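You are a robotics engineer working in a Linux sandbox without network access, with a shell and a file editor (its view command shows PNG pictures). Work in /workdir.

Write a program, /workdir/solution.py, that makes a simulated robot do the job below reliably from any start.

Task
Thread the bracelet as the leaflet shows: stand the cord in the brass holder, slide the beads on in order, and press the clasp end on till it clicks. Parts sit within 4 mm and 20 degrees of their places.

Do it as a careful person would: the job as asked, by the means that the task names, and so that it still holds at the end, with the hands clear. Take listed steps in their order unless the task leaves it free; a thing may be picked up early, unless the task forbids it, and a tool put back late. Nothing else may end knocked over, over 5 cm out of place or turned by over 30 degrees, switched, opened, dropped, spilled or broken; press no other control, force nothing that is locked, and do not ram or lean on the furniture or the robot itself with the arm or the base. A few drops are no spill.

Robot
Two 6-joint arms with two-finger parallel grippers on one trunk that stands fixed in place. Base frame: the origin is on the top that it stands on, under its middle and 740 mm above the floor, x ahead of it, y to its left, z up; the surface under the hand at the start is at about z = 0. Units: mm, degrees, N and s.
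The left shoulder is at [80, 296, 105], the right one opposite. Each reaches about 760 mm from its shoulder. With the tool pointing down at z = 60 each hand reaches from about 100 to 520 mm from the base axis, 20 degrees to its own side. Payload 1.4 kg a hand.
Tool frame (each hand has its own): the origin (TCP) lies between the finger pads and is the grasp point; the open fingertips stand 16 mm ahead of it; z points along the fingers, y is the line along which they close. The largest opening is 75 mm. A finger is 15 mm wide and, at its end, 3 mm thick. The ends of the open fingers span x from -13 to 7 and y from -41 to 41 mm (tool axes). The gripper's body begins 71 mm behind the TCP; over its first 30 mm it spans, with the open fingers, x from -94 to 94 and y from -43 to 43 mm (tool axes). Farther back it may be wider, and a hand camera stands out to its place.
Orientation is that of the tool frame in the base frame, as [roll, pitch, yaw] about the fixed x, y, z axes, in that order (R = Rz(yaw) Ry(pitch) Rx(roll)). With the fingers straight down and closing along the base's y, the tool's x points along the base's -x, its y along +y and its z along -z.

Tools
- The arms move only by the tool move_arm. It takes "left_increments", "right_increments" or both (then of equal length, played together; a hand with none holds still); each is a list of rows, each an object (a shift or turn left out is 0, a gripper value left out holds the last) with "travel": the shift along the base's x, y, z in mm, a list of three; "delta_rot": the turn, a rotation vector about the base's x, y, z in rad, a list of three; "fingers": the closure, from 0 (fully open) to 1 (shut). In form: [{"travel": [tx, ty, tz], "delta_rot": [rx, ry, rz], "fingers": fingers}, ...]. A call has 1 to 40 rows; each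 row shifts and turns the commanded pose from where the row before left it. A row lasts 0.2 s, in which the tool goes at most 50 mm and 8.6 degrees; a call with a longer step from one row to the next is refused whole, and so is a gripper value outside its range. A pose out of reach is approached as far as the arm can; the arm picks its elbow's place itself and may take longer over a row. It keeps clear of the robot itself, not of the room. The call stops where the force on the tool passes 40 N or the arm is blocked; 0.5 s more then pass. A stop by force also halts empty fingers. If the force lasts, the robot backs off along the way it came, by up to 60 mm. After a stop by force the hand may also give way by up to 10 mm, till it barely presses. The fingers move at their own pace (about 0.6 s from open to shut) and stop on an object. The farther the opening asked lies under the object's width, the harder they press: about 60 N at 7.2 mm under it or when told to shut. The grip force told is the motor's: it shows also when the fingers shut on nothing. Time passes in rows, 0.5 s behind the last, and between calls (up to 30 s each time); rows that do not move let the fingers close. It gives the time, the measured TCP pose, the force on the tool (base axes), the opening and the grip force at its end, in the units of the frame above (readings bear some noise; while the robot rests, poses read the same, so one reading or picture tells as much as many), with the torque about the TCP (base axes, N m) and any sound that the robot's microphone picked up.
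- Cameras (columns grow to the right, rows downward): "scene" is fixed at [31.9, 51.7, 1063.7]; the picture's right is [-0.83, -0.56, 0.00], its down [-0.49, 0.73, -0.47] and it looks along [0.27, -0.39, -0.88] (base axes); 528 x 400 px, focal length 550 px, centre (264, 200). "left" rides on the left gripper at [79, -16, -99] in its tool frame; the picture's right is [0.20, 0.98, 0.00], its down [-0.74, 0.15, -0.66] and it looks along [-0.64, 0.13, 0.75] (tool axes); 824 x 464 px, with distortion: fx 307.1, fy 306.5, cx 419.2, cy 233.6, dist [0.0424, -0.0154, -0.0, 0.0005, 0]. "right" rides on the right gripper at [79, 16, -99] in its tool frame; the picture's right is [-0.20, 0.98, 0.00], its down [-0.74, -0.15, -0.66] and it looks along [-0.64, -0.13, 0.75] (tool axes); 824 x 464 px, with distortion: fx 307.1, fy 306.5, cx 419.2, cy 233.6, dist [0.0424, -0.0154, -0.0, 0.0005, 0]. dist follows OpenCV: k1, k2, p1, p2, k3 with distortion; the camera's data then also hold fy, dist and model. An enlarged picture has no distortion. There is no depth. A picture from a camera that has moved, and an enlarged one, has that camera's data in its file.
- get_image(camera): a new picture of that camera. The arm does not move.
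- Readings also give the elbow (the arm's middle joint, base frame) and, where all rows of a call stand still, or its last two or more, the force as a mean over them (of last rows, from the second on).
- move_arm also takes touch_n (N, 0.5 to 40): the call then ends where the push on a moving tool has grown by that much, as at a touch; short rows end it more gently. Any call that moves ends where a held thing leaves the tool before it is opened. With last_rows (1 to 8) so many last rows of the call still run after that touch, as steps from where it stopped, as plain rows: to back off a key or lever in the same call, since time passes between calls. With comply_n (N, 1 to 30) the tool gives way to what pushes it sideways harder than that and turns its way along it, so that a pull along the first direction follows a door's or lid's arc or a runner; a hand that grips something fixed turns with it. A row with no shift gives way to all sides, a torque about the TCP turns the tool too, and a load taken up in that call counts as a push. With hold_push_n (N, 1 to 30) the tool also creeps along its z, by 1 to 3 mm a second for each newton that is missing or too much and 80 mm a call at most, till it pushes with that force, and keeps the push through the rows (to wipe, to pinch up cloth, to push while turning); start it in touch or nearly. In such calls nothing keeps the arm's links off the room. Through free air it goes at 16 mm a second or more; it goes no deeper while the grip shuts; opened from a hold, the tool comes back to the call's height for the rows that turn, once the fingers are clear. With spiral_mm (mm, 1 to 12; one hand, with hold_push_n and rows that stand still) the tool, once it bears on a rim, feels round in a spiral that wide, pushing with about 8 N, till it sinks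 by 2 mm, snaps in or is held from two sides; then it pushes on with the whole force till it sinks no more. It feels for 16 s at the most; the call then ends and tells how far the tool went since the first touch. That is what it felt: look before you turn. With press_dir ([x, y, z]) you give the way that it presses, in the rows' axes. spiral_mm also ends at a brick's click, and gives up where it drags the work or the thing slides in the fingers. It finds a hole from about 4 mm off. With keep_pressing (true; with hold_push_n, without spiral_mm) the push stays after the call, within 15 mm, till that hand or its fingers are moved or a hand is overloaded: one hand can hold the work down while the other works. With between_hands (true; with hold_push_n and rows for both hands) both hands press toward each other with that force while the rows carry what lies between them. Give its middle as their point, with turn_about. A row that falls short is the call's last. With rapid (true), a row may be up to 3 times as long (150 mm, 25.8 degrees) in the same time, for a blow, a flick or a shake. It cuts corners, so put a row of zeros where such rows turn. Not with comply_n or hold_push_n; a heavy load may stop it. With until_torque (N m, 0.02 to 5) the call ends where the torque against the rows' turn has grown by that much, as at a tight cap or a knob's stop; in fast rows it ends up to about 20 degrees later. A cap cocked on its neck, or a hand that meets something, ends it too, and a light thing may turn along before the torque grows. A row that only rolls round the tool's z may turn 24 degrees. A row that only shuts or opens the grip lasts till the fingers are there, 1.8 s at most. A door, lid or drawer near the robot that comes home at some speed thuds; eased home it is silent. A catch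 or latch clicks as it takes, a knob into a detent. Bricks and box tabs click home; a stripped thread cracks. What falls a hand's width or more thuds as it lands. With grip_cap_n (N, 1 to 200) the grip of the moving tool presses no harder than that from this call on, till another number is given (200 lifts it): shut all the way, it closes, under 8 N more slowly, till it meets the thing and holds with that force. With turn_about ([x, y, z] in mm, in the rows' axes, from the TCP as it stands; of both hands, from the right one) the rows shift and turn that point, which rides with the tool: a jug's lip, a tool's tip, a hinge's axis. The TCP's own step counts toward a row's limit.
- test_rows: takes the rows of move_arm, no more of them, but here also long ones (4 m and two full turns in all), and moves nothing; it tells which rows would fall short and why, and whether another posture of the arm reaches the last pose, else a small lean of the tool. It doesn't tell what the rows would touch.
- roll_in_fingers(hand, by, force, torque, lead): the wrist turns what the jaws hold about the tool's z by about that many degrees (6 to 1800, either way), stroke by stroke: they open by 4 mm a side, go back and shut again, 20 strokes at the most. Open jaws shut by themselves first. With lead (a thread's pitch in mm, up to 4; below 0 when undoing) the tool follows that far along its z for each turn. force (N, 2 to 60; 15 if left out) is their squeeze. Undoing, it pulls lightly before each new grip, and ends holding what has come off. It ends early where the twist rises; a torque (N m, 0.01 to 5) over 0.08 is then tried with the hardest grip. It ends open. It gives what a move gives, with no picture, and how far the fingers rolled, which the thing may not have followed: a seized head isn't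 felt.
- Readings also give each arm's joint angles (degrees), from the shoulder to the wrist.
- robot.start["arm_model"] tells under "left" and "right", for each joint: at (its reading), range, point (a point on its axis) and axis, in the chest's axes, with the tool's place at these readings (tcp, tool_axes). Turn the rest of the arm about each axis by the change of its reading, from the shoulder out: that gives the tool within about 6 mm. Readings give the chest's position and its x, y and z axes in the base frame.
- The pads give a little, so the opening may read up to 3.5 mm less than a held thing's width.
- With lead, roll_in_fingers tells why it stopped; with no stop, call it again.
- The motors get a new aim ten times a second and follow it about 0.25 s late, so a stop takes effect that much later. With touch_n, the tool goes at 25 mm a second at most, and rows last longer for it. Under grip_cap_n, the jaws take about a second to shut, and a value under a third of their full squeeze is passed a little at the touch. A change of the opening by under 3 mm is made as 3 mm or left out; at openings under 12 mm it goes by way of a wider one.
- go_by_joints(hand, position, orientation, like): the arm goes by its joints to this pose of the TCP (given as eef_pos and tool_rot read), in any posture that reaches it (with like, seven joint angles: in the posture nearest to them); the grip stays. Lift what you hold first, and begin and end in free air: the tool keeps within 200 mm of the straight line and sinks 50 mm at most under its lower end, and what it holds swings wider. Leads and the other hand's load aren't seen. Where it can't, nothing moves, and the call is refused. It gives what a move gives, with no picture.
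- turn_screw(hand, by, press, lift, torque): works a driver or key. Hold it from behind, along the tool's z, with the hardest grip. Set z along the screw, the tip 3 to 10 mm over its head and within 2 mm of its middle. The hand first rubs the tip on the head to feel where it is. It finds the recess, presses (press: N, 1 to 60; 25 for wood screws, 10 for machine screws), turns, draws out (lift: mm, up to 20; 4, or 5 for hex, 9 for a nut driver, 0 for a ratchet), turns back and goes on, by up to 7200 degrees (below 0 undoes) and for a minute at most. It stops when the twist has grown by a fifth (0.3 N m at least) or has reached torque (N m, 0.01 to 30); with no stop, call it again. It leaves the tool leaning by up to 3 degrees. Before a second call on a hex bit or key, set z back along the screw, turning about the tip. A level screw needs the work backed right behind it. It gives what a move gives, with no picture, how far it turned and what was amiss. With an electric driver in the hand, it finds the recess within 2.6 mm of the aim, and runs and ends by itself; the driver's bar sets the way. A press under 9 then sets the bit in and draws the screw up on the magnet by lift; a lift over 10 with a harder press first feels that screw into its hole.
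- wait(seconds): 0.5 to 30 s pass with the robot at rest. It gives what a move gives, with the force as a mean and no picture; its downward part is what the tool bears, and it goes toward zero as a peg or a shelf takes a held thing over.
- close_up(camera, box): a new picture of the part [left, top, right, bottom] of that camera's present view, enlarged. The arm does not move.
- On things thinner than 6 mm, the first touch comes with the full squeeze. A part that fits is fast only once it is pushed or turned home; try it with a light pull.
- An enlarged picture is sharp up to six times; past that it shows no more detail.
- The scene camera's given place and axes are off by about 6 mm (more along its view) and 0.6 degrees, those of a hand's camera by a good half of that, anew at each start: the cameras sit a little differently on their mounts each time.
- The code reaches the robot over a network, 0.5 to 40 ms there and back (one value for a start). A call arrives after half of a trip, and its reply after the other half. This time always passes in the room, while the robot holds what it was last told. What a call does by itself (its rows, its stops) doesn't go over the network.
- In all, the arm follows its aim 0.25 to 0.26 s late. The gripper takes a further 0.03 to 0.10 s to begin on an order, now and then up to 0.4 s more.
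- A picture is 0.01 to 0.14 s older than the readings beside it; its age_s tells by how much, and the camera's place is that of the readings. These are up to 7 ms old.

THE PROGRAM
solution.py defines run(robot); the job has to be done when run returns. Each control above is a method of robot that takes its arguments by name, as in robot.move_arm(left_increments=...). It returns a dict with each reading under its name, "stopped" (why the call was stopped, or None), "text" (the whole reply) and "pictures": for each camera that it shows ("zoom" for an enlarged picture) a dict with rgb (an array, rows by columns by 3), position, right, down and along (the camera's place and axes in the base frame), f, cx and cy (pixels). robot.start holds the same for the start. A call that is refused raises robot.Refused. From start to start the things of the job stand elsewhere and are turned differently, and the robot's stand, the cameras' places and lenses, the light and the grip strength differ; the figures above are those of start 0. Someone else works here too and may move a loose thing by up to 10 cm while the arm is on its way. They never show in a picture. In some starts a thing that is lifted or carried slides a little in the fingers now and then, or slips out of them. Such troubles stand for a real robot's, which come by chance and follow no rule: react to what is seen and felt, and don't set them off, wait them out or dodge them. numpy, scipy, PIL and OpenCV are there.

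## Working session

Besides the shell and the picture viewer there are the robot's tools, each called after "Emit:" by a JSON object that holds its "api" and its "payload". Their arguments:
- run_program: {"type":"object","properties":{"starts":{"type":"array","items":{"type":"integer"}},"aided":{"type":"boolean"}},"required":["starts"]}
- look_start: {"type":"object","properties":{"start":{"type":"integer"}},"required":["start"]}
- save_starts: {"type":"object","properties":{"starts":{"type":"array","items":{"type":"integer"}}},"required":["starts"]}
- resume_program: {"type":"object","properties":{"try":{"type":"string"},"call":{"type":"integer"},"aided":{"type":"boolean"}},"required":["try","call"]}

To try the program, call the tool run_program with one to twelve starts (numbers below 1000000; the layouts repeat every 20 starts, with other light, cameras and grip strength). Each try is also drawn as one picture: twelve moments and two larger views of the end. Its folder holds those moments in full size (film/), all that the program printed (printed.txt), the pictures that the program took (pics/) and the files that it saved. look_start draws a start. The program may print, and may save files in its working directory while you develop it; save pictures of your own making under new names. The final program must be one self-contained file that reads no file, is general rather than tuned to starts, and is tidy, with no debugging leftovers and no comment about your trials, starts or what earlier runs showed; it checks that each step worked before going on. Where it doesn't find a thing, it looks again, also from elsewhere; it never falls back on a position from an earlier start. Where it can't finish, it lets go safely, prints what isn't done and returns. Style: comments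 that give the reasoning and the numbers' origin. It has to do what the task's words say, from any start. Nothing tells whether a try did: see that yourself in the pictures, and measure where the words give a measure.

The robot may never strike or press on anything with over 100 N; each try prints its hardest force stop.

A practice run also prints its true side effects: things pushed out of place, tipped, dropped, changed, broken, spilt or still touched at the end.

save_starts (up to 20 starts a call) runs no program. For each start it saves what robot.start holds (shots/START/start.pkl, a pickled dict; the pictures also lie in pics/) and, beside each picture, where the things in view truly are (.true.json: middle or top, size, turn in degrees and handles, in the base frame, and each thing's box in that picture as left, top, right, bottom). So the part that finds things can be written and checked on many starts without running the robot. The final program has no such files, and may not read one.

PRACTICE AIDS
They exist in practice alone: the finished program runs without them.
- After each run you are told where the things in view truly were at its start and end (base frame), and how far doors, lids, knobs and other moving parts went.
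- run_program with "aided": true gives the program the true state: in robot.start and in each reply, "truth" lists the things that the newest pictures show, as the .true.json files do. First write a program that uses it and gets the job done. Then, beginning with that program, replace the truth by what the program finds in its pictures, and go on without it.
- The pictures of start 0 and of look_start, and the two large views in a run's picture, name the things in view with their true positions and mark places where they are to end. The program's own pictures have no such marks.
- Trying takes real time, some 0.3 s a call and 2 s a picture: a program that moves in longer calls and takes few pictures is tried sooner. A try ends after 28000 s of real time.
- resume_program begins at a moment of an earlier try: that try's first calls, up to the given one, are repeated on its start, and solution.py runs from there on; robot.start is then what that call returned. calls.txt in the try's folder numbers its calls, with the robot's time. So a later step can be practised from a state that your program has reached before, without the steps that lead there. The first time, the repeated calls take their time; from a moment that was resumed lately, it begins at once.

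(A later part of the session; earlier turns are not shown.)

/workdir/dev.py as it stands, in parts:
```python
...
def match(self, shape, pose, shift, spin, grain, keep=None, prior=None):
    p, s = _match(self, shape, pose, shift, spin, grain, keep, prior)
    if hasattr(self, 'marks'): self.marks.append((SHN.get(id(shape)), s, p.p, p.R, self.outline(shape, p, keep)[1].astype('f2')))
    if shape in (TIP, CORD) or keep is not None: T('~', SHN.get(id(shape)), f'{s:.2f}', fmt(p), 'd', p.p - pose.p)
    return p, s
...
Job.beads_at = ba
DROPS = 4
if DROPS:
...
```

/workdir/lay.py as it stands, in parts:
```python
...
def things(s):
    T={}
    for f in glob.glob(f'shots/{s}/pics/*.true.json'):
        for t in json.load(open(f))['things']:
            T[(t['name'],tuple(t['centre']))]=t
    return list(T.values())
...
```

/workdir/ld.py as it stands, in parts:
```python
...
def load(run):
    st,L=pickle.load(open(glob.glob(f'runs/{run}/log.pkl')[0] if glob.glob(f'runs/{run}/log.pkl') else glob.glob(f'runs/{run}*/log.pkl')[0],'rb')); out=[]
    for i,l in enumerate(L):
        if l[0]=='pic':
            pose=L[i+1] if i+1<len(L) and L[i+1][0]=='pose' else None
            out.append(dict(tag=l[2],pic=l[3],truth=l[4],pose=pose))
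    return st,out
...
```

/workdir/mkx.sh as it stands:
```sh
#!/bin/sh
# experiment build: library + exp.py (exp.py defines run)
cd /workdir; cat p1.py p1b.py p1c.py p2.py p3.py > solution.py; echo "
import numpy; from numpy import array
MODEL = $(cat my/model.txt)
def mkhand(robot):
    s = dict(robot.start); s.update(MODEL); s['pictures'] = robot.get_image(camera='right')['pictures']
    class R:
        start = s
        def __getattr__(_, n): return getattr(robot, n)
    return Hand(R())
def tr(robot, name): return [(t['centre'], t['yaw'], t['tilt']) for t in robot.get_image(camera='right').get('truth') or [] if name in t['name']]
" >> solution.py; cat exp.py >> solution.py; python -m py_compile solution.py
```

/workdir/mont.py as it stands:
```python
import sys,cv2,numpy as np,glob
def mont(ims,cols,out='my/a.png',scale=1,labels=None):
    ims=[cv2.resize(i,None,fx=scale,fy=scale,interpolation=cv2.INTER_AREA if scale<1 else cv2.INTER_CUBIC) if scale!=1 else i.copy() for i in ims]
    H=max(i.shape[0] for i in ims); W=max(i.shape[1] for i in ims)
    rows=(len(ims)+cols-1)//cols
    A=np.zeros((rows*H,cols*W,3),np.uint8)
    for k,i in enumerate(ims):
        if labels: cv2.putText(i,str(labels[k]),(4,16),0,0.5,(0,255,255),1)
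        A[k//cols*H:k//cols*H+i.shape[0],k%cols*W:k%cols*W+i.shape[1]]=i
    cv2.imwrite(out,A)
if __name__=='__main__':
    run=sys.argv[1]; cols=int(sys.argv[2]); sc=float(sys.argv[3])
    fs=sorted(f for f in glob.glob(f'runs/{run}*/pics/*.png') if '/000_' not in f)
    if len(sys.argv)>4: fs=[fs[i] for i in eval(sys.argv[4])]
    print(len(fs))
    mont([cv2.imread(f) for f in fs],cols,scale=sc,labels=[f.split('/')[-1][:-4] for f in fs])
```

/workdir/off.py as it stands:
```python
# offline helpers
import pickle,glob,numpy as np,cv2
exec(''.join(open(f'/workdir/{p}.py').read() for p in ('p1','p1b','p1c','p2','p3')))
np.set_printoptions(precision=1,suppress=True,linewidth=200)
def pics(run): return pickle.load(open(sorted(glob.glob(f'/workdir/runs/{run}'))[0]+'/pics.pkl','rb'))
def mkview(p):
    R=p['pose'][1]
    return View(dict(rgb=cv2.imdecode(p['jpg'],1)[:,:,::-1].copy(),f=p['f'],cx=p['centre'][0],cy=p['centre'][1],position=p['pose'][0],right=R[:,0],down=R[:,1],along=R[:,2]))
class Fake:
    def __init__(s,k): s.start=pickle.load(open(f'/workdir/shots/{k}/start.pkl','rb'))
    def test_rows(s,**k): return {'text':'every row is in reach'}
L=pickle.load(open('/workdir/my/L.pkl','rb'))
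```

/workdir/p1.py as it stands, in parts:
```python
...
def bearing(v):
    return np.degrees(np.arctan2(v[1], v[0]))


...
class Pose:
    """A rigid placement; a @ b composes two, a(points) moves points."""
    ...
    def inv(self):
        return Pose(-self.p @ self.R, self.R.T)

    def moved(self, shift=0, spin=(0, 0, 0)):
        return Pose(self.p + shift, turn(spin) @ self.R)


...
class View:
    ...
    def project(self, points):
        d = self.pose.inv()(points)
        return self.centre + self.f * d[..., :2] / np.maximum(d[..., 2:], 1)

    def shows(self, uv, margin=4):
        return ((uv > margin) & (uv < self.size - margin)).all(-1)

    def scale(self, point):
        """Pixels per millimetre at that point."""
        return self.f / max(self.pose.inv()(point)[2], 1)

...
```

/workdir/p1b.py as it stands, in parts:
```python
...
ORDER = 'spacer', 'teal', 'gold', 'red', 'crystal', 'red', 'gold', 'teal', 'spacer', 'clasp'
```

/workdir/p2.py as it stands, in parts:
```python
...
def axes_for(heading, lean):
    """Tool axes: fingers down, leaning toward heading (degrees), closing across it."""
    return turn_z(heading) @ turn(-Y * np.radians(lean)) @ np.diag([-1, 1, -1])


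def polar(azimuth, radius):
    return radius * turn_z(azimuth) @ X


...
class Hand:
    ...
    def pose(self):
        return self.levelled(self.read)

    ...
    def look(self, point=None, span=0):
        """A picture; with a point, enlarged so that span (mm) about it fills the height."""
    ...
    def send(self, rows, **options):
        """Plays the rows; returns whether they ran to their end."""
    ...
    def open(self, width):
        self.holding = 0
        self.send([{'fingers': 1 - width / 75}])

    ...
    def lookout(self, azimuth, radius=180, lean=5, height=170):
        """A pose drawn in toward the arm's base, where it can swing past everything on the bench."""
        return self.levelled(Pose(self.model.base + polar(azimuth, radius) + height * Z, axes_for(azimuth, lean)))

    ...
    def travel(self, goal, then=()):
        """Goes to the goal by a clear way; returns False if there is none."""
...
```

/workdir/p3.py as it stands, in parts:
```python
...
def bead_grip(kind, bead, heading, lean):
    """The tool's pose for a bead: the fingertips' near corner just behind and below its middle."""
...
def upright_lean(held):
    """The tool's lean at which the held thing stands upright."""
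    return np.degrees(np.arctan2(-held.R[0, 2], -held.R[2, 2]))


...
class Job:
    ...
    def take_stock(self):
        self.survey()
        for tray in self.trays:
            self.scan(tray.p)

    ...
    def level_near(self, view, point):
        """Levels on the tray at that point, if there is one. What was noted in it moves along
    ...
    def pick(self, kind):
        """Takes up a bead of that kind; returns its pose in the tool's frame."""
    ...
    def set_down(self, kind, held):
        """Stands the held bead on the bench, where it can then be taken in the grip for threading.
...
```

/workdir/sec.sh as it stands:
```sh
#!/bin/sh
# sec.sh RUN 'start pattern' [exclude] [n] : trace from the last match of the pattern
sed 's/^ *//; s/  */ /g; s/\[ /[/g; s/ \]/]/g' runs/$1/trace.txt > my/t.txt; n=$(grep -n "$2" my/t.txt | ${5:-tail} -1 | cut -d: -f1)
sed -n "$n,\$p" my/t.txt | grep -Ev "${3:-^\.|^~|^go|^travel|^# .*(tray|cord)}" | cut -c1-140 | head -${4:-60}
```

Emit:
{"api": "run_program", "payload": {"starts": [3,7,13], "aided": true}}

```text
start 3: the program ran to its end; ended at 1098 s after 791 calls; force stops 0; side effects: thread gold is still touched; picture: runs/024_start3/film.png
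truly, at the start (base frame, mm): silver ribbed spacer middle [271.0, -5.0, 9.0], turned -90.0 degrees; teal ceramic bead middle [266.0, -435.0, 11.0], turned -120.0 degrees; gold barrel bead middle [226.0, 2.0, 10.0], turned -119.0 degrees; red ceramic bead middle [310.0, -450.0, 11.0], turned -91.0 degrees; crystal barrel middle [212.0, -85.0, 14.0], turned -86.0 degrees; red ceramic bead middle [295.0, -352.0, 11.0], turned -112.0 degrees; gold barrel bead middle [257.0, -92.0, 10.0], turned -98.0 degrees; teal ceramic bead middle [324.0, -408.0, 11.0], turned -128.0 degrees; silver ribbed spacer middle [219.0, -41.0, 9.0], turned -82.0 degrees; brown bracelet cord middle [378.0, -75.0, 104.0], turned -85.0 degrees; silver clasp end middle [338.0, -367.0, 12.0], turned -109.0 degrees; oak spacer tube middle [425.0, 175.0, 60.0], turned -90.0 degrees; spring comb middle [367.0, 175.0, 60.0], turned -90.0 degrees; plain loom side middle [432.0, 380.0, 6.0], turned -90.0 degrees; bolted loom side middle [317.0, 380.0, 61.0], turned -90.0 degrees; oak parts rack middle [367.0, 175.0, 18.0], turned -90.0 degrees
truly, at the end (base frame, mm): silver ribbed spacer middle [271.0, -5.0, 9.0], turned -90.0 degrees; gold barrel bead middle [226.0, 3.0, 10.0], turned -119.0 degrees; crystal barrel middle [285.0, -152.0, 6.0], turned -172.0 degrees; red ceramic bead middle [304.0, -380.0, 11.0], turned -107.0 degrees; gold barrel bead middle [195.0, -167.0, 56.0], turned 169.0 degrees; teal ceramic bead middle [322.0, -409.0, 11.0], turned -127.0 degrees; silver ribbed spacer middle [251.0, -71.0, 9.0], turned -85.0 degrees; brown bracelet cord middle [377.0, -200.0, 112.0], turned -91.0 degrees; silver clasp end middle [129.0, -252.0, 6.0], turned -31.0 degrees; oak spacer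 tube middle [425.0, 175.0, 60.0], turned -90.0 degrees; spring comb middle [367.0, 175.0, 60.0], turned -90.0 degrees; plain loom side middle [432.0, 380.0, 6.0], turned -90.0 degrees; cast bead tray middle [241.0, -44.0, 7.0], turned -99.0 degrees; copper barrel bead middle [264.0, -48.0, 10.0], turned -94.0 degrees; bolted loom side middle [317.0, 380.0, 61.0], turned -90.0 degrees; warp roller middle [309.0, 175.0, 72.0], turned -90.0 degrees
clasp fDfDsfDFAILED the clasp bead is out of reach 388
spacer fDFAILED the spacer bead could not be gripped 95
crystal fDFAILED no loose crystal bead was found 135
Stopped, as there is no room to set the gold bead down. Not done: put on the ('gold', 2); put on the ('red', 2); press the clasp end home
The hand is not drawn back, as there is no room to set the gold bead down.
calls 791 pics 136 t 1098 cpu 490 tries  []

start 7: the program ran to its end; ended at 857 s after 377 calls; force stops 0; side effects: thread silver is still touched; picture: runs/024_start7/film.png
truly, at the start (base frame, mm): silver ribbed spacer middle [289.0, -12.0, 9.0], turned -71.0 degrees; teal ceramic bead middle [236.0, -360.0, 11.0], turned -136.0 degrees; gold barrel bead middle [244.0, -21.0, 10.0], turned -100.0 degrees; red ceramic bead middle [274.0, -387.0, 11.0], turned -107.0 degrees; crystal barrel middle [260.0, -107.0, 14.0], turned -67.0 degrees; red ceramic bead middle [287.0, -288.0, 11.0], turned -128.0 degrees; gold barrel bead middle [305.0, -99.0, 10.0], turned -79.0 degrees; teal ceramic bead middle [299.0, -351.0, 11.0], turned -144.0 degrees; brown bracelet cord middle [406.0, -61.0, 104.0], turned -91.0 degrees; silver clasp end middle [325.0, -315.0, 12.0], turned -125.0 degrees; oak spacer tube middle [425.0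, 175.0, 60.0], turned -90.0 degrees; spring comb middle [367.0, 175.0, 60.0], turned -90.0 degrees; plain loom side middle [432.0, 380.0, 6.0], turned -90.0 degrees; bolted loom side middle [317.0, 380.0, 61.0], turned -90.0 degrees; warp roller middle [309.0, 175.0, 72.0], turned -90.0 degrees; oak parts rack middle [367.0, 175.0, 18.0], turned -90.0 degrees
truly, at the end (base frame, mm): silver ribbed spacer middle [289.0, -12.0, 9.0], turned -71.0 degrees; teal ceramic bead middle [236.0, -360.0, 11.0], turned -136.0 degrees; gold barrel bead middle [243.0, -20.0, 10.0], turned -100.0 degrees; red ceramic bead middle [274.0, -387.0, 11.0], turned -107.0 degrees; crystal barrel middle [259.0, -107.0, 14.0], turned -67.0 degrees; red ceramic bead middle [286.0, -288.0, 11.0], turned -128.0 degrees; gold barrel bead middle [304.0, -98.0, 10.0], turned -79.0 degrees; teal ceramic bead middle [299.0, -351.0, 11.0], turned -144.0 degrees; silver ribbed spacer middle [219.0, -267.0, 59.0], turned 25.0 degrees; brown bracelet cord middle [377.0, -200.0, 112.0], turned -90.0 degrees; silver clasp end middle [294.0, -301.0, 12.0], turned -100.0 degrees; blue ceramic bead middle [262.0, -324.0, 11.0], turned -132.0 degrees; ceramic bead tray middle [280.0, -337.0, 7.0], turned -125.0 degrees; oak spacer tube middle [425.0, 175.0, 60.0], turned -90.0 degrees; spring comb middle [367.0, 175.0, 60.0], turned -90.0 degrees; plain loom side middle [432.0, 380.0, 6.0], turned -90.0 degrees
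clasp fDFAILED no loose clasp bead was found 222
Stopped, as there is no room to set the spacer bead down. Not done: put on the ('spacer', 2); put on the ('crystal', 2); put on the ('gold', 2); put on the ('red', 2); press the clasp end home
The hand is not drawn back, as there is no room to set the spacer bead down.
calls 377 pics 88 t 857 cpu 505 tries  []

start 13: the program ran to its end; ended at 707 s after 380 calls; force stops 0; side effects: thread silver is still touched; picture: runs/024_start13/film.png
truly, at the start (base frame, mm): silver ribbed spacer middle [278.0, 16.0, 9.0], turned -85.0 degrees; teal ceramic bead middle [209.0, -412.0, 11.0], turned -103.0 degrees; gold barrel bead middle [232.0, 19.0, 10.0], turned -114.0 degrees; red ceramic bead middle [255.0, -414.0, 11.0], turned -74.0 degrees; crystal barrel middle [226.0, -69.0, 14.0], turned -81.0 degrees; gold barrel bead middle [272.0, -72.0, 10.0], turned -93.0 degrees; silver ribbed spacer middle [229.0, -25.0, 9.0], turned -77.0 degrees; brown bracelet cord middle [433.0, -96.0, 104.0], turned -90.0 degrees; spring comb middle [367.0, 175.0, 60.0], turned -90.0 degrees; oak spacer tube middle [425.0, 175.0, 60.0], turned -90.0 degrees; plain loom side middle [432.0, 380.0, 6.0], turned -90.0 degrees; bolted loom side middle [317.0, 380.0, 61.0], turned -90.0 degrees; warp roller middle [309.0, 175.0, 72.0], turned -90.0 degrees; oak parts rack middle [367.0, 175.0, 18.0], turned -90.0 degrees; ceramic bead tray middle [234.0, -369.0, 7.0], turned -92.0 degrees; red roller knob middle [367.0, 102.0, 10.0], turned -90.0 degrees
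truly, at the end (base frame, mm): silver ribbed spacer middle [105.0, -334.0, 5.0], turned -42.0 degrees; teal ceramic bead middle [209.0, -412.0, 11.0], turned -103.0 degrees; red ceramic bead middle [255.0, -414.0, 11.0], turned -74.0 degrees; crystal barrel middle [115.0, -35.0, 6.0], turned 29.0 degrees; red ceramic bead middle [212.0, -324.0, 11.0], turned -95.0 degrees; gold barrel bead middle [271.0, -70.0, 10.0], turned -93.0 degrees; teal ceramic bead middle [257.0, -370.0, 11.0], turned -111.0 degrees; silver ribbed spacer middle [253.0, -64.0, 61.0], turned -128.0 degrees; brown bracelet cord middle [377.0, -200.0, 112.0], turned -90.0 degrees; silver clasp end middle [142.0, -185.0, 6.0], turned 119.0 degrees; copper barrel bead middle [274.0, -26.0, 10.0], turned -89.0 degrees; cast bead tray middle [251.0, -24.0, 7.0], turned -94.0 degrees; spring comb middle [367.0, 175.0, 60.0], turned -90.0 degrees; oak spacer tube middle [425.0, 175.0, 60.0], turned -90.0 degrees; plain loom side middle [432.0, 380.0, 6.0], turned -90.0 degrees; bolted loom side middle [317.0, 380.0, 61.0], turned -90.0 degrees
clasp fDfDFAILED no loose clasp bead was found 171
Stopped, as there is no room to set the spacer bead down. Not done: put on the ('spacer', 2); put on the ('crystal', 2); put on the ('gold', 2); put on the ('red', 2); press the clasp end home
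The hand is not drawn back, as there is no room to set the spacer bead down.
calls 380 pics 81 t 707 cpu 346 tries  []
```

```bash
cd /workdir && for r in runs/024*; do echo $r; sed 's/^ *//; s/  */ /g; s/\[ /[/g; s/ \]/]/g' $r/trace.txt | awk '/^DROP/{print prev; print; w=1} w&&/^# (silver|crystal|gold)/{print "   ",$0; w++; if(w>2)w=0} /^\./{prev=$0}' | grep -v '^\.' | cut -c1-80; done; cat > t25.py <<'E'
from off import *
import collections
NAMES = dict(spacer='ribbed', clasp='clasp', crystal='crystal', gold='gold barrel', red='red ceramic', teal='teal ceramic',blue='blue',copper='copper')
import re
for d in sorted(glob.glob('runs/024*')):
    P=pickle.load(open(d+'/pics.pkl','rb')); c=collections.Counter()
    for l in open(d+'/trace.txt'):
        m=re.match(r'\s*found (\d+) (\w+) ([\d.]+) <\[(.*?)\] y(\S+) t(\S+)>',l)
        if m:
            p=np.array(m[4].split(),float); T=[t for t in P[int(m[1])]['truth'] if any(n in t[0] for n in NAMES.values()) and 'tray' not in t[0]]
            near=[t for t in T if np.hypot(*(p-t[1])[:2])<25]
            lab='TP' if any(NAMES[m[2]] in t[0] for t in near) else 'wrong' if near else 'FP'
            c[m[2],lab]+=1
            if lab!='TP' and c[m[2],lab]<5: print(d[-2:],lab,m[1],m[2],m[3],p,m[6],[t[0] for t in near])
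    print(dict(c))
E
python t25.py | cut -c1-250
```

```text
runs/024_start13
DROP at [284.7 -277.8 143.5]
    # silver clasp end [279.0, -297.0, 22.0] -89.0 0
DROP at [274.4 -239.9 135.4]
    # silver clasp end [142.0, -185.0, 6.0] 119.0 90
DROP at [277.3 -191.9 187.2]
    # silver ribbed spacer [105.0, -334.0, 5.0] -42.0 90
    # gold barrel bead [232.0, 20.0, 10.0] -114.0 0
DROP at [279.8 -87.8 141.2]
    # gold barrel bead [232.0, 21.0, 10.0] -114.0 0
    # crystal barrel [226.0, -67.0, 14.0] -81.0 0
runs/024_start3
DROP at [321.5 -362.7 106.8]
    # silver clasp end [333.0, -367.0, 12.0] -108.0 0
DROP at [298.5 -353.6 150.1]
    # silver clasp end [279.0, -341.0, 10.0] -102.0 90
    # silver clasp end [275.0, -344.0, 10.0] -110.0 90
DROP at [223.8 -220. 175.1]
    # silver clasp end [129.0, -252.0, 6.0] -31.0 90
DROP at [270.2 -97.3 137.1]
    # gold barrel bead [226.0, 3.0, 10.0] -119.0 0
    # crystal barrel [211.0, -84.0, 14.0] -86.0 0
DROP at [278.9 -148.3 168.1]
    # crystal barrel [279.0, -162.0, 6.0] -156.0 90
    # gold barrel bead [259.0, -162.0, 59.0] 122.0 3
DROP at [294.2 -186.5 171.5]
    # crystal barrel [285.0, -152.0, 6.0] -172.0 90
    # gold barrel bead [197.0, -168.0, 6.0] 170.0 90
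runs/024_start7
DROP at [310.1 -302.1 118.1]
    # silver clasp end [294.0, -301.0, 12.0] -100.0 180
DROP at [269.1 -203.6 175.]
    # gold barrel bead [243.0, -20.0, 10.0] -100.0 0
    # crystal barrel [259.0, -107.0, 14.0] -67.0 0
13 FP 27 blue 1.75 [ 209.3 -372.1   10.5] 0.0 []
13 FP 27 blue 1.75 [ 209.3 -372.1   10.4] 0.0 []
13 FP 28 copper 1.75 [271.4 -18.   11. ] 0.0 []
13 FP 33 blue 1.72 [ 206.  -369.1   11.6] 0.0 []
13 FP 38 blue 1.71 [ 207.4 -371.4   11.8] 0.0 []
13 FP 39 copper 1.70 [270.4 -18.2  11.8] 0.0 []
13 FP 51 copper 1.78 [275.8 -32.6   7.4] 0.0 []
13 FP 51 copper 1.78 [275.8 -32.6   7.4] 0.0 []
{('clasp', 'TP'): 1, ('teal', 'TP'): 16, ('blue', 'FP'): 7, ('red', 'TP'): 24, ('spacer', 'TP'): 18, ('gold', 'TP'): 25, ('copper', 'FP'): 4, ('crystal', 'TP'): 4, ('copper', 'TP'): 5, ('blue', 'TP'): 3}
t3 FP 21 blue 1.73 [ 279.4 -391.9   12.1] 0.0 []
t3 FP 26 blue 1.77 [ 280.7 -392.9   11. ] 0.0 []
t3 FP 26 blue 1.78 [ 280.6 -392.8   11.1] 0.0 []
t3 FP 39 blue 1.78 [ 279.4 -394.2   11.3] 0.0 []
t3 FP 53 copper 1.73 [265.8 -45.1   7.5] 0.0 []
t3 FP 55 copper 1.72 [264.  -48.7   7.1] 0.0 []
t3 FP 55 copper 1.72 [264.  -48.7   7.1] 0.0 []
t3 FP 62 copper 1.72 [267.1 -47.4   7. ] 0.0 []
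t3 wrong 129 copper 1.68 [261.5 -50.2   5.1] 0.0 ['silver ribbed spacer']
{('teal', 'TP'): 24, ('blue', 'FP'): 11, ('red', 'TP'): 20, ('clasp', 'TP'): 5, ('blue', 'TP'): 1, ('crystal', 'TP'): 5, ('spacer', 'TP'): 29, ('gold', 'TP'): 42, ('copper', 'FP'): 13, ('copper', 'wrong'): 1}
t7 wrong 21 spacer 1.49 [ 294.1 -298.7   10.2] 0.0 ['red ceramic bead', 'silver clasp end']
t7 wrong 22 spacer 1.37 [ 294.6 -298.1   10.5] 0.0 ['red ceramic bead', 'silver clasp end']
t7 FP 23 copper 1.75 [295.4 -54.7   7.3] 0.0 []
t7 FP 27 blue 1.79 [ 262.5 -322.5    9.2] 0.0 []
t7 FP 28 blue 1.75 [ 260.1 -320.3   10.8] 0.0 []
t7 FP 34 blue 1.76 [ 260.2 -322.2   10.8] 0.0 []
t7 wrong 34 spacer 1.35 [ 295.3 -298.5    9.3] 0.0 ['red ceramic bead', 'silver clasp end']
t7 FP 35 copper 1.75 [295.  -54.8   7.4] 0.0 []
t7 wrong 37 gold 1.43 [ 261.7 -108.8   14.2] 0.0 ['crystal barrel']
t7 FP 37 copper 1.76 [296.2 -57.    7.6] 0.0 []
t7 FP 39 blue 1.63 [ 261.8 -323.4    9.4] 0.0 []
t7 wrong 39 spacer 1.52 [ 296.2 -299.3    7.8] 0.0 ['red ceramic bead', 'silver clasp end']
t7 wrong 40 clasp 1.38 [ 278.9 -409.    10.6] 90.0 ['red ceramic bead']
t7 FP 45 copper 1.74 [295.3 -55.2   7.6] 0.0 []
t7 wrong 57 gold 1.41 [ 259.8 -108.    15.9] 0.0 ['crystal barrel']
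t7 wrong 59 gold 1.42 [ 261.8 -109.3   14.2] 0.0 ['crystal barrel']
{('teal', 'TP'): 45, ('red', 'TP'): 45, ('blue', 'TP'): 6, ('spacer', 'wrong'): 7, ('spacer', 'TP'): 35, ('gold', 'TP'): 21, ('copper', 'FP'): 14, ('blue', 'FP'): 8, ('gold', 'wrong'): 3, ('crystal', 'TP'): 7, ('clasp', 'wrong'): 1}
```

```bash
cd /workdir && cat > exp.py <<'E'
def run(robot):
    job = Job(robot); h = job.hand; job.take_stock()
    def where():
        return [(t['name'], tuple(t['centre']), t['tilt']) for t in (robot.get_image(camera='scene').get('truth') or []) + (robot.get_image(camera='right').get('truth') or [])]
    for i, kind in enumerate(ORDER):
        try:
            held = job.pick(kind)
        except GiveUp as e: print(e); continue
        z, dl = [(220, 0), (75, 0), (220, 0), (160, 12)][i % 4]
        goal = Pose((270, -200, z), axes_for(10, upright_lean(held) + dl))
        if not h.travel(goal): print('no way'); job.set_down(*job.load); continue
        before = where(); p = h.pose(held.p); h.holding = 0
        h.send([{'travel': [0, 8, 0]}] + [{'travel': [0, 8, 0], 'fingers': .6}] * 2 + [{}] * 6); h.open(75); h.travel(h.lookout(20, 180, 10))
        new = [t for t in where() if t[1][2] < 40 and all(t[0] != b[0] or np.linalg.norm(np.subtract(t[1], b[1])) > 5 for b in before) and any(n in t[0] for n in (kind, 'ribbed' * (kind == 'spacer') or '#'))]
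        print(kind, z, dl, sorted({(tuple(int(x) for x in np.subtract(t[1], p)[:2]), t[2]) for t in new}))
E
./mkx.sh
```

```text
(no output)
```

Emit:
{"api": "run_program", "payload": {"starts": [3,7], "aided": true}}

```text
start 3: the program ran to its end; ended at 330 s after 305 calls; force stops 0; side effects: none; picture: runs/025_start3/film.png
truly, at the start (base frame, mm): silver ribbed spacer middle [271.0, -5.0, 9.0], turned -90.0 degrees; teal ceramic bead middle [266.0, -435.0, 11.0], turned -120.0 degrees; gold barrel bead middle [226.0, 2.0, 10.0], turned -119.0 degrees; red ceramic bead middle [310.0, -450.0, 11.0], turned -91.0 degrees; crystal barrel middle [212.0, -85.0, 14.0], turned -86.0 degrees; red ceramic bead middle [295.0, -352.0, 11.0], turned -112.0 degrees; gold barrel bead middle [257.0, -92.0, 10.0], turned -98.0 degrees; teal ceramic bead middle [324.0, -408.0, 11.0], turned -128.0 degrees; silver ribbed spacer middle [219.0, -41.0, 9.0], turned -82.0 degrees; brown bracelet cord middle [378.0, -75.0, 104.0], turned -85.0 degrees; silver clasp end middle [338.0, -367.0, 12.0], turned -109.0 degrees; oak spacer tube middle [425.0, 175.0, 60.0], turned -90.0 degrees; spring comb middle [367.0, 175.0, 60.0], turned -90.0 degrees; plain loom side middle [432.0, 380.0, 6.0], turned -90.0 degrees; bolted loom side middle [317.0, 380.0, 61.0], turned -90.0 degrees; oak parts rack middle [367.0, 175.0, 18.0], turned -90.0 degrees
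truly, at the end (base frame, mm): silver ribbed spacer middle [304.0, -185.0, 5.0], turned 65.0 degrees; teal ceramic bead middle [331.0, -202.0, 7.0], turned 174.0 degrees; gold barrel bead middle [80.0, -165.0, 6.0], turned 128.0 degrees; red ceramic bead middle [265.0, -224.0, 7.0], turned 106.0 degrees; crystal barrel middle [273.0, -160.0, 6.0], turned -84.0 degrees; red ceramic bead middle [326.0, -142.0, 7.0], turned -78.0 degrees; gold barrel bead middle [289.0, -239.0, 6.0], turned -135.0 degrees; teal ceramic bead middle [329.0, -162.0, 7.0], turned 165.0 degrees; silver ribbed spacer middle [247.0, -178.0, 5.0], turned -61.0 degrees; brown bracelet cord middle [378.0, -75.0, 104.0], turned -85.0 degrees; silver clasp end middle [241.0, -237.0, 6.0], turned -4.0 degrees; oak spacer tube middle [425.0, 175.0, 60.0], turned -90.0 degrees; spring comb middle [367.0, 175.0, 60.0], turned -90.0 degrees; plain loom side middle [432.0, 380.0, 6.0], turned -90.0 degrees; bolted loom side middle [317.0, 380.0, 61.0], turned -90.0 degrees; warp roller middle [309.0, 175.0, 72.0], turned -90.0 degrees
spacer 220 0 [((-3, 11), 0)]
teal 75 0 [((18, 4), 90)]
gold 220 0 [((11, -36), 90)]
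red 160 12 [((48, 55), 90)]
crystal 220 0 [((0, 37), 90)]
red 75 0 [((-10, -25), 90)]
gold 220 0 [((-193, 33), 0)]
teal 160 12 [((52, 37), 90)]
spacer 220 0 [((15, 7), 90)]
clasp 75 0 [((-36, -37), 90)]

start 7: the program ran to its end; ended at 336 s after 326 calls; force stops 0; side effects: none; picture: runs/025_start7/film.png
truly, at the start (base frame, mm): silver ribbed spacer middle [289.0, -12.0, 9.0], turned -71.0 degrees; teal ceramic bead middle [236.0, -360.0, 11.0], turned -136.0 degrees; gold barrel bead middle [244.0, -21.0, 10.0], turned -100.0 degrees; red ceramic bead middle [274.0, -387.0, 11.0], turned -107.0 degrees; crystal barrel middle [260.0, -107.0, 14.0], turned -67.0 degrees; red ceramic bead middle [287.0, -288.0, 11.0], turned -128.0 degrees; gold barrel bead middle [305.0, -99.0, 10.0], turned -79.0 degrees; teal ceramic bead middle [299.0, -351.0, 11.0], turned -144.0 degrees; brown bracelet cord middle [406.0, -61.0, 104.0], turned -91.0 degrees; silver clasp end middle [325.0, -315.0, 12.0], turned -125.0 degrees; oak spacer tube middle [425.0, 175.0, 60.0], turned -90.0 degrees; spring comb middle [367.0, 175.0, 60.0], turned -90.0 degrees; plain loom side middle [432.0, 380.0, 6.0], turned -90.0 degrees; bolted loom side middle [317.0, 380.0, 61.0], turned -90.0 degrees; warp roller middle [309.0, 175.0, 72.0], turned -90.0 degrees; oak parts rack middle [367.0, 175.0, 18.0], turned -90.0 degrees
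truly, at the end (base frame, mm): silver ribbed spacer middle [277.0, -155.0, 5.0], turned 133.0 degrees; teal ceramic bead middle [273.0, -194.0, 7.0], turned -81.0 degrees; gold barrel bead middle [274.0, -195.0, 19.0], turned -83.0 degrees; red ceramic bead middle [298.0, -187.0, 7.0], turned 44.0 degrees; crystal barrel middle [260.0, -156.0, 6.0], turned -79.0 degrees; red ceramic bead middle [274.0, -197.0, 31.0], turned -77.0 degrees; gold barrel bead middle [291.0, -174.0, 6.0], turned -39.0 degrees; teal ceramic bead middle [288.0, -144.0, 7.0], turned 177.0 degrees; silver ribbed spacer middle [253.0, -141.0, 5.0], turned -169.0 degrees; brown bracelet cord middle [406.0, -61.0, 104.0], turned -91.0 degrees; silver clasp end middle [258.0, -200.0, 6.0], turned 19.0 degrees; oak spacer tube middle [425.0, 175.0, 60.0], turned -90.0 degrees; spring comb middle [367.0, 175.0, 60.0], turned -90.0 degrees; plain loom side middle [432.0, 380.0, 6.0], turned -90.0 degrees; bolted loom side middle [317.0, 380.0, 61.0], turned -90.0 degrees; warp roller middle [309.0, 175.0, 72.0], turned -90.0 degrees
spacer 220 0 [((-15, 38), 90)]
teal 75 0 [((0, 8), 0)]
gold 220 0 [((-2, 10), 0)]
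red 160 12 [((20, 12), 90)]
crystal 220 0 [((-6, 26), 90)]
red 75 0 [((-2, 4), 0)]
gold 220 0 []
teal 160 12 []
spacer 220 0 [((-19, 48), 90), ((2, 43), 0)]
clasp 75 0 [((-17, 0), 90)]
```

```bash
cd /workdir; ./sec.sh 024_start3 'thread((spacer' '^\.|^~|^go|^travel|^# [^s]|^# silver cl|^level_on|^found [0-9]* [^s]' 50 | sed -n 9,40p;  ./sec.sh 024_start7 'DROP' '^\.|^~|^go|^# [^s]|^# silver cl|^level_on|^found [0-9]* [^s]' 30
```

```text
DROP at [269.1 -203.6 175.]
pick(spacer)
find(spacer)
scan([268.6 -203.7 0.])
travel(<[259.7 -207.8 173.1] y-155 t1.2>) = True
# silver ribbed spacer [220.0, -269.0, 5.0] 10.0 90
scan([278.8 -333.6 -0.])
travel(<[237.8 -327.3 173.1] y171 t6.1>) = True
scan([274.1 -61.8 -0.])
travel(<[233.8 -106.7 170.1] y-132 t10.4>) = True
found 79 spacer 1.68 <[286.8 -9.8 4.2] y111 t0.0>
found 79 spacer 1.68 <[286.8 -9.8 4.3] y110 t0.0>
scan([378.6 -203.7 0.])
travel(<[308.8 -224.8 168.9] y-163 t11.0>) = True
scan([323.6 -108.4 0.])
travel(<[270.3 -147.2 168.9] y-144 t10.9>) = True
scan([213.6 -108.4 0.])
travel(<[197.6 -128.4 168.6] y-129 t5.8>) = True
scan([158.6 -203.7 0.])
travel(<[167.3 -195.2 114.8] y-136 t1.5>) = True
found 83 spacer 1.35 <[223.3 -271. 0.4] y11 t90.0>
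= <[223.3 -271. 0.4] y11 t90.0>
travel(<[220.4 -265.1 63.3] y116 t37.0>,(<[217.5 -265.8 12.3] y116 t37.0>)) = True
see_again(spacer,<[222.2 -272.4 0.4] y11 t90.0>,25) = <[217.9 -269.2 6.] y10 t90.0>
see_again(spacer,<[217.9 -269.2 6.] y10 t90.0>,8) = <[217.5 -271.5 4.7] y11 t90.0>
creep [-0.4 -0.4 -16.7] -> [-0.2 -0.1 -0.5] in 7 
see_again(spacer,<[217.5 -271.5 4.7] y11 t90.0>,5) = <[217.3 -270. 5.7] y12 t90.0>
creep [-0.9 2.1 0.4] -> [0.1 0.9 0.5] in 4 
= <[2.4 0. 13.6] y-90 t52.3>
set_down(spacer,<[2.4 0. 13.6] y-90 t52.3>)sed: -e expression #1, char 1: unknown command: ','
```

```bash
cd /workdir && ./sec.sh 024_start3 "thread(_\|thread((spacer" '^\.|^~|^go|^travel|^# [^s]|^# silver cl|^level_on|^found [0-9]* [^s]' 5; awk '/pick\(spacer/{f=1} /pick\(crystal/{f=0} f' runs/024_start3/trace.txt | sed 's/^ *//; s/  */ /g; s/\[ /[/g; s/ \]/]/g' | grep -Ev '^\.|^~|^go|^travel|^# [^s]|^# silver cl|^level_on|^found [0-9]* [^s]' | sed -n 10,34p | cut -c1-120; python - <<'E'
from off import *
from mont import mont
ims=[];labs=[]
def crops(r,name,xyz,lo,n=2,w=60):
    P=pics(r); c=[]
    for i in range(lo,len(P)):
        v=mkview(P[i]); q=np.array(xyz,float)
        if 'spots' in P[i] and v.shows(v.project(q),40) and v.pose.inv()(q)[2]>0 and any(np.allclose(t[1],xyz,atol=1.5) for t in P[i]['truth']):
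            im=cv2.imdecode(P[i]['jpg'],1); s=v.scale(q)*w/2
            o=cv2.getRectSubPix(im,(int(2*s),int(2*s)),tuple(map(float,v.project(q)))); ims.append(cv2.resize(o,(260,260),interpolation=cv2.INTER_CUBIC)); labs.append(f'{r[-2:]}:{i}'); n-=1
            if not n: return
crops('024_start3','cr',(279,-162,6),70,3); crops('024_start3','sp',(251,-71,9),60,2); crops('024_start7','cl',(294,-301,12),18,2); crops('024_start13','cl',(142,-185,6),18,2); crops('024_start7','sp',(220,-269,5),70,1)
mont(ims,5,scale=1,labels=labs)
E
```

```text
DROP at [270.2 -97.3 137.1]
pick(spacer)
find(spacer)
scan([270.1 -98.1 0.])
# silver ribbed spacer [251.0, -71.0, 9.0] -85.0 0
found 62 spacer 1.73 <[255.2 -71.2 5.4] y96 t0.0>
found 62 spacer 1.73 <[255.2 -71.3 5.5] y96 t0.0>
= <[255.2 -71.3 5.5] y96 t0.0>
see_again(spacer,<[254.6 -65.6 5.5] y96 t0.0>,25) = <[253.9 -58.1 1.7] y28 t90.0>
see_again(spacer,<[251.7 -59.8 1.7] y-131 t90.0>,25) = <[254.5 -69.1 6.9] y-84 t0.0>
see_again(spacer,<[261.4 -54.1 6.9] y-83 t0.0>,25) = <[257.1 -61.3 6.2] y-143 t90.0>
see_again(spacer,<[249.7 -76.7 6.2] y-7 t90.0>,25) = <[252.5 -69.8 7.8] y97 t0.0>
see_again(spacer,<[257.9 -54.4 7.8] y98 t0.0>,25) = <[255.5 -64.5 9.4] y54 t90.0>
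see_again(spacer,<[249.5 -79.7 9.4] y59 t90.0>,25) = <[252.2 -69.8 7.7] y97 t0.0>
see_again(spacer,<[259.8 -54.1 7.7] y99 t0.0>,25) = <[257. -61. 6.1] y8 t90.0>
see_again(spacer,<[249.4 -76.6 6.1] y-14 t90.0>,25) = <[252.3 -69.8 7.8] y97 t0.0>
see_again(spacer,<[259. -54. 7.8] y98 t0.0>,25) = <[256.4 -61. 6.1] y5 t90.0>
see_again(spacer,<[250. -76.8 6.1] y-8 t90.0>,25) = <[252.6 -69.9 7.9] y98 t0.0>sed: -e expression #1, char 1: unknown command: ','
```

View /workdir/my/a.png

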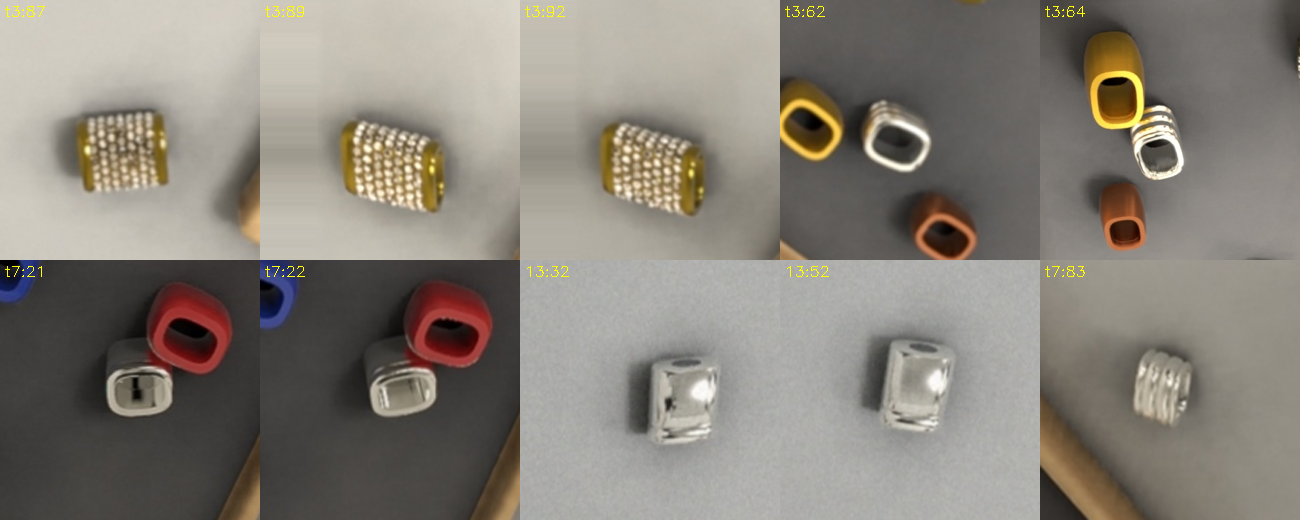

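```bash
cd /workdir && sed -i 's/^DROPS = 4/DROPS = 0/' dev.py && cat > exp.py <<'E'
def run(robot):
    job = Job(robot); h = job.hand; job.take_stock(); rng = np.random.default_rng(int(abs(sum(robot.start['right_eef_pos']) * 10)))
    NAMES = dict(spacer='ribbed', clasp='clasp', crystal='crystal', gold='gold barrel', red='red ceramic'); spots = []
    for i, kind in enumerate(['clasp', 'spacer', 'crystal', 'spacer', 'gold', 'red']):
        try: held = job.pick(kind)
        except GiveUp as e: continue
        for _ in range(30):
            az = rng.uniform(-25, 60); p = h.model.base + polar(az, rng.uniform(225, 300))
            if all(np.linalg.norm(p - q) > 55 for q in spots) and h.travel(Pose(p + rng.uniform(70, 130) * Z, axes_for(az + rng.uniform(-20, 20), upright_lean(held) + rng.uniform(2, 9)))): break
        spots.append(p); h.open(35); h.send([{}] * 4)
    h.open(75); things = {}
    for az in (-20, 20, 55):
        h.travel(h.lookout(az, 180, 8)); h.look()
        for t in robot.truth:
            for k, n in NAMES.items():
                if n in t[0] and t[1][2] < 30 and min(np.hypot(*(np.array(t[1]) - q)[:2]) for q in spots) < 110 and (k in ('clasp', 'crystal', 'spacer') or t[3] > 20) and not any(np.linalg.norm(np.subtract(t[1], o)) < 6 for o in things): things[tuple(t[1])] = k, t[2], t[3]
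    for c, (kind, yaw, tilt) in things.items():
        c = np.array(c); az, d = bearing(c - h.model.base), np.hypot(*(c - h.model.base)[:2]); h.open(75)
        for daz, r, z in ((-12, -10, 170), (14, -50, 170), (0, 0, 115)):
            if h.travel(h.lookout(az + daz, np.clip(d + r, 160, 280), 8, z)):
                v = h.look(c * [1, 1, 0], 170); job.level_near(v, c); PICS[-1].update(pose=(v.pose.p, v.pose.R), label=(kind, c, yaw, tilt, 'scan'), white=job.white)
                h.look(c, 55); PICS[-1].update(label=(kind, c, yaw, tilt, 'zoom'), white=job.white)
        h.open(26)
        for lean, head in ((37, az + rng.uniform(-50, 50)), (-30, az + rng.uniform(-50, 50))):
            if h.travel(bead_grip(kind, Pose(c), head, lean).moved(40 * Z)):
                h.look(c, 70); PICS[-1].update(label=(kind, c, yaw, tilt, f'near{lean}'), white=job.white)
    print([(k, t) for k, _, t in things.values()])
E
cat p1.py p1b.py p1c.py p2.py p3.py exp.py dev.py > solution.py; python -m py_compile solution.py
```

```text
(no output)
```

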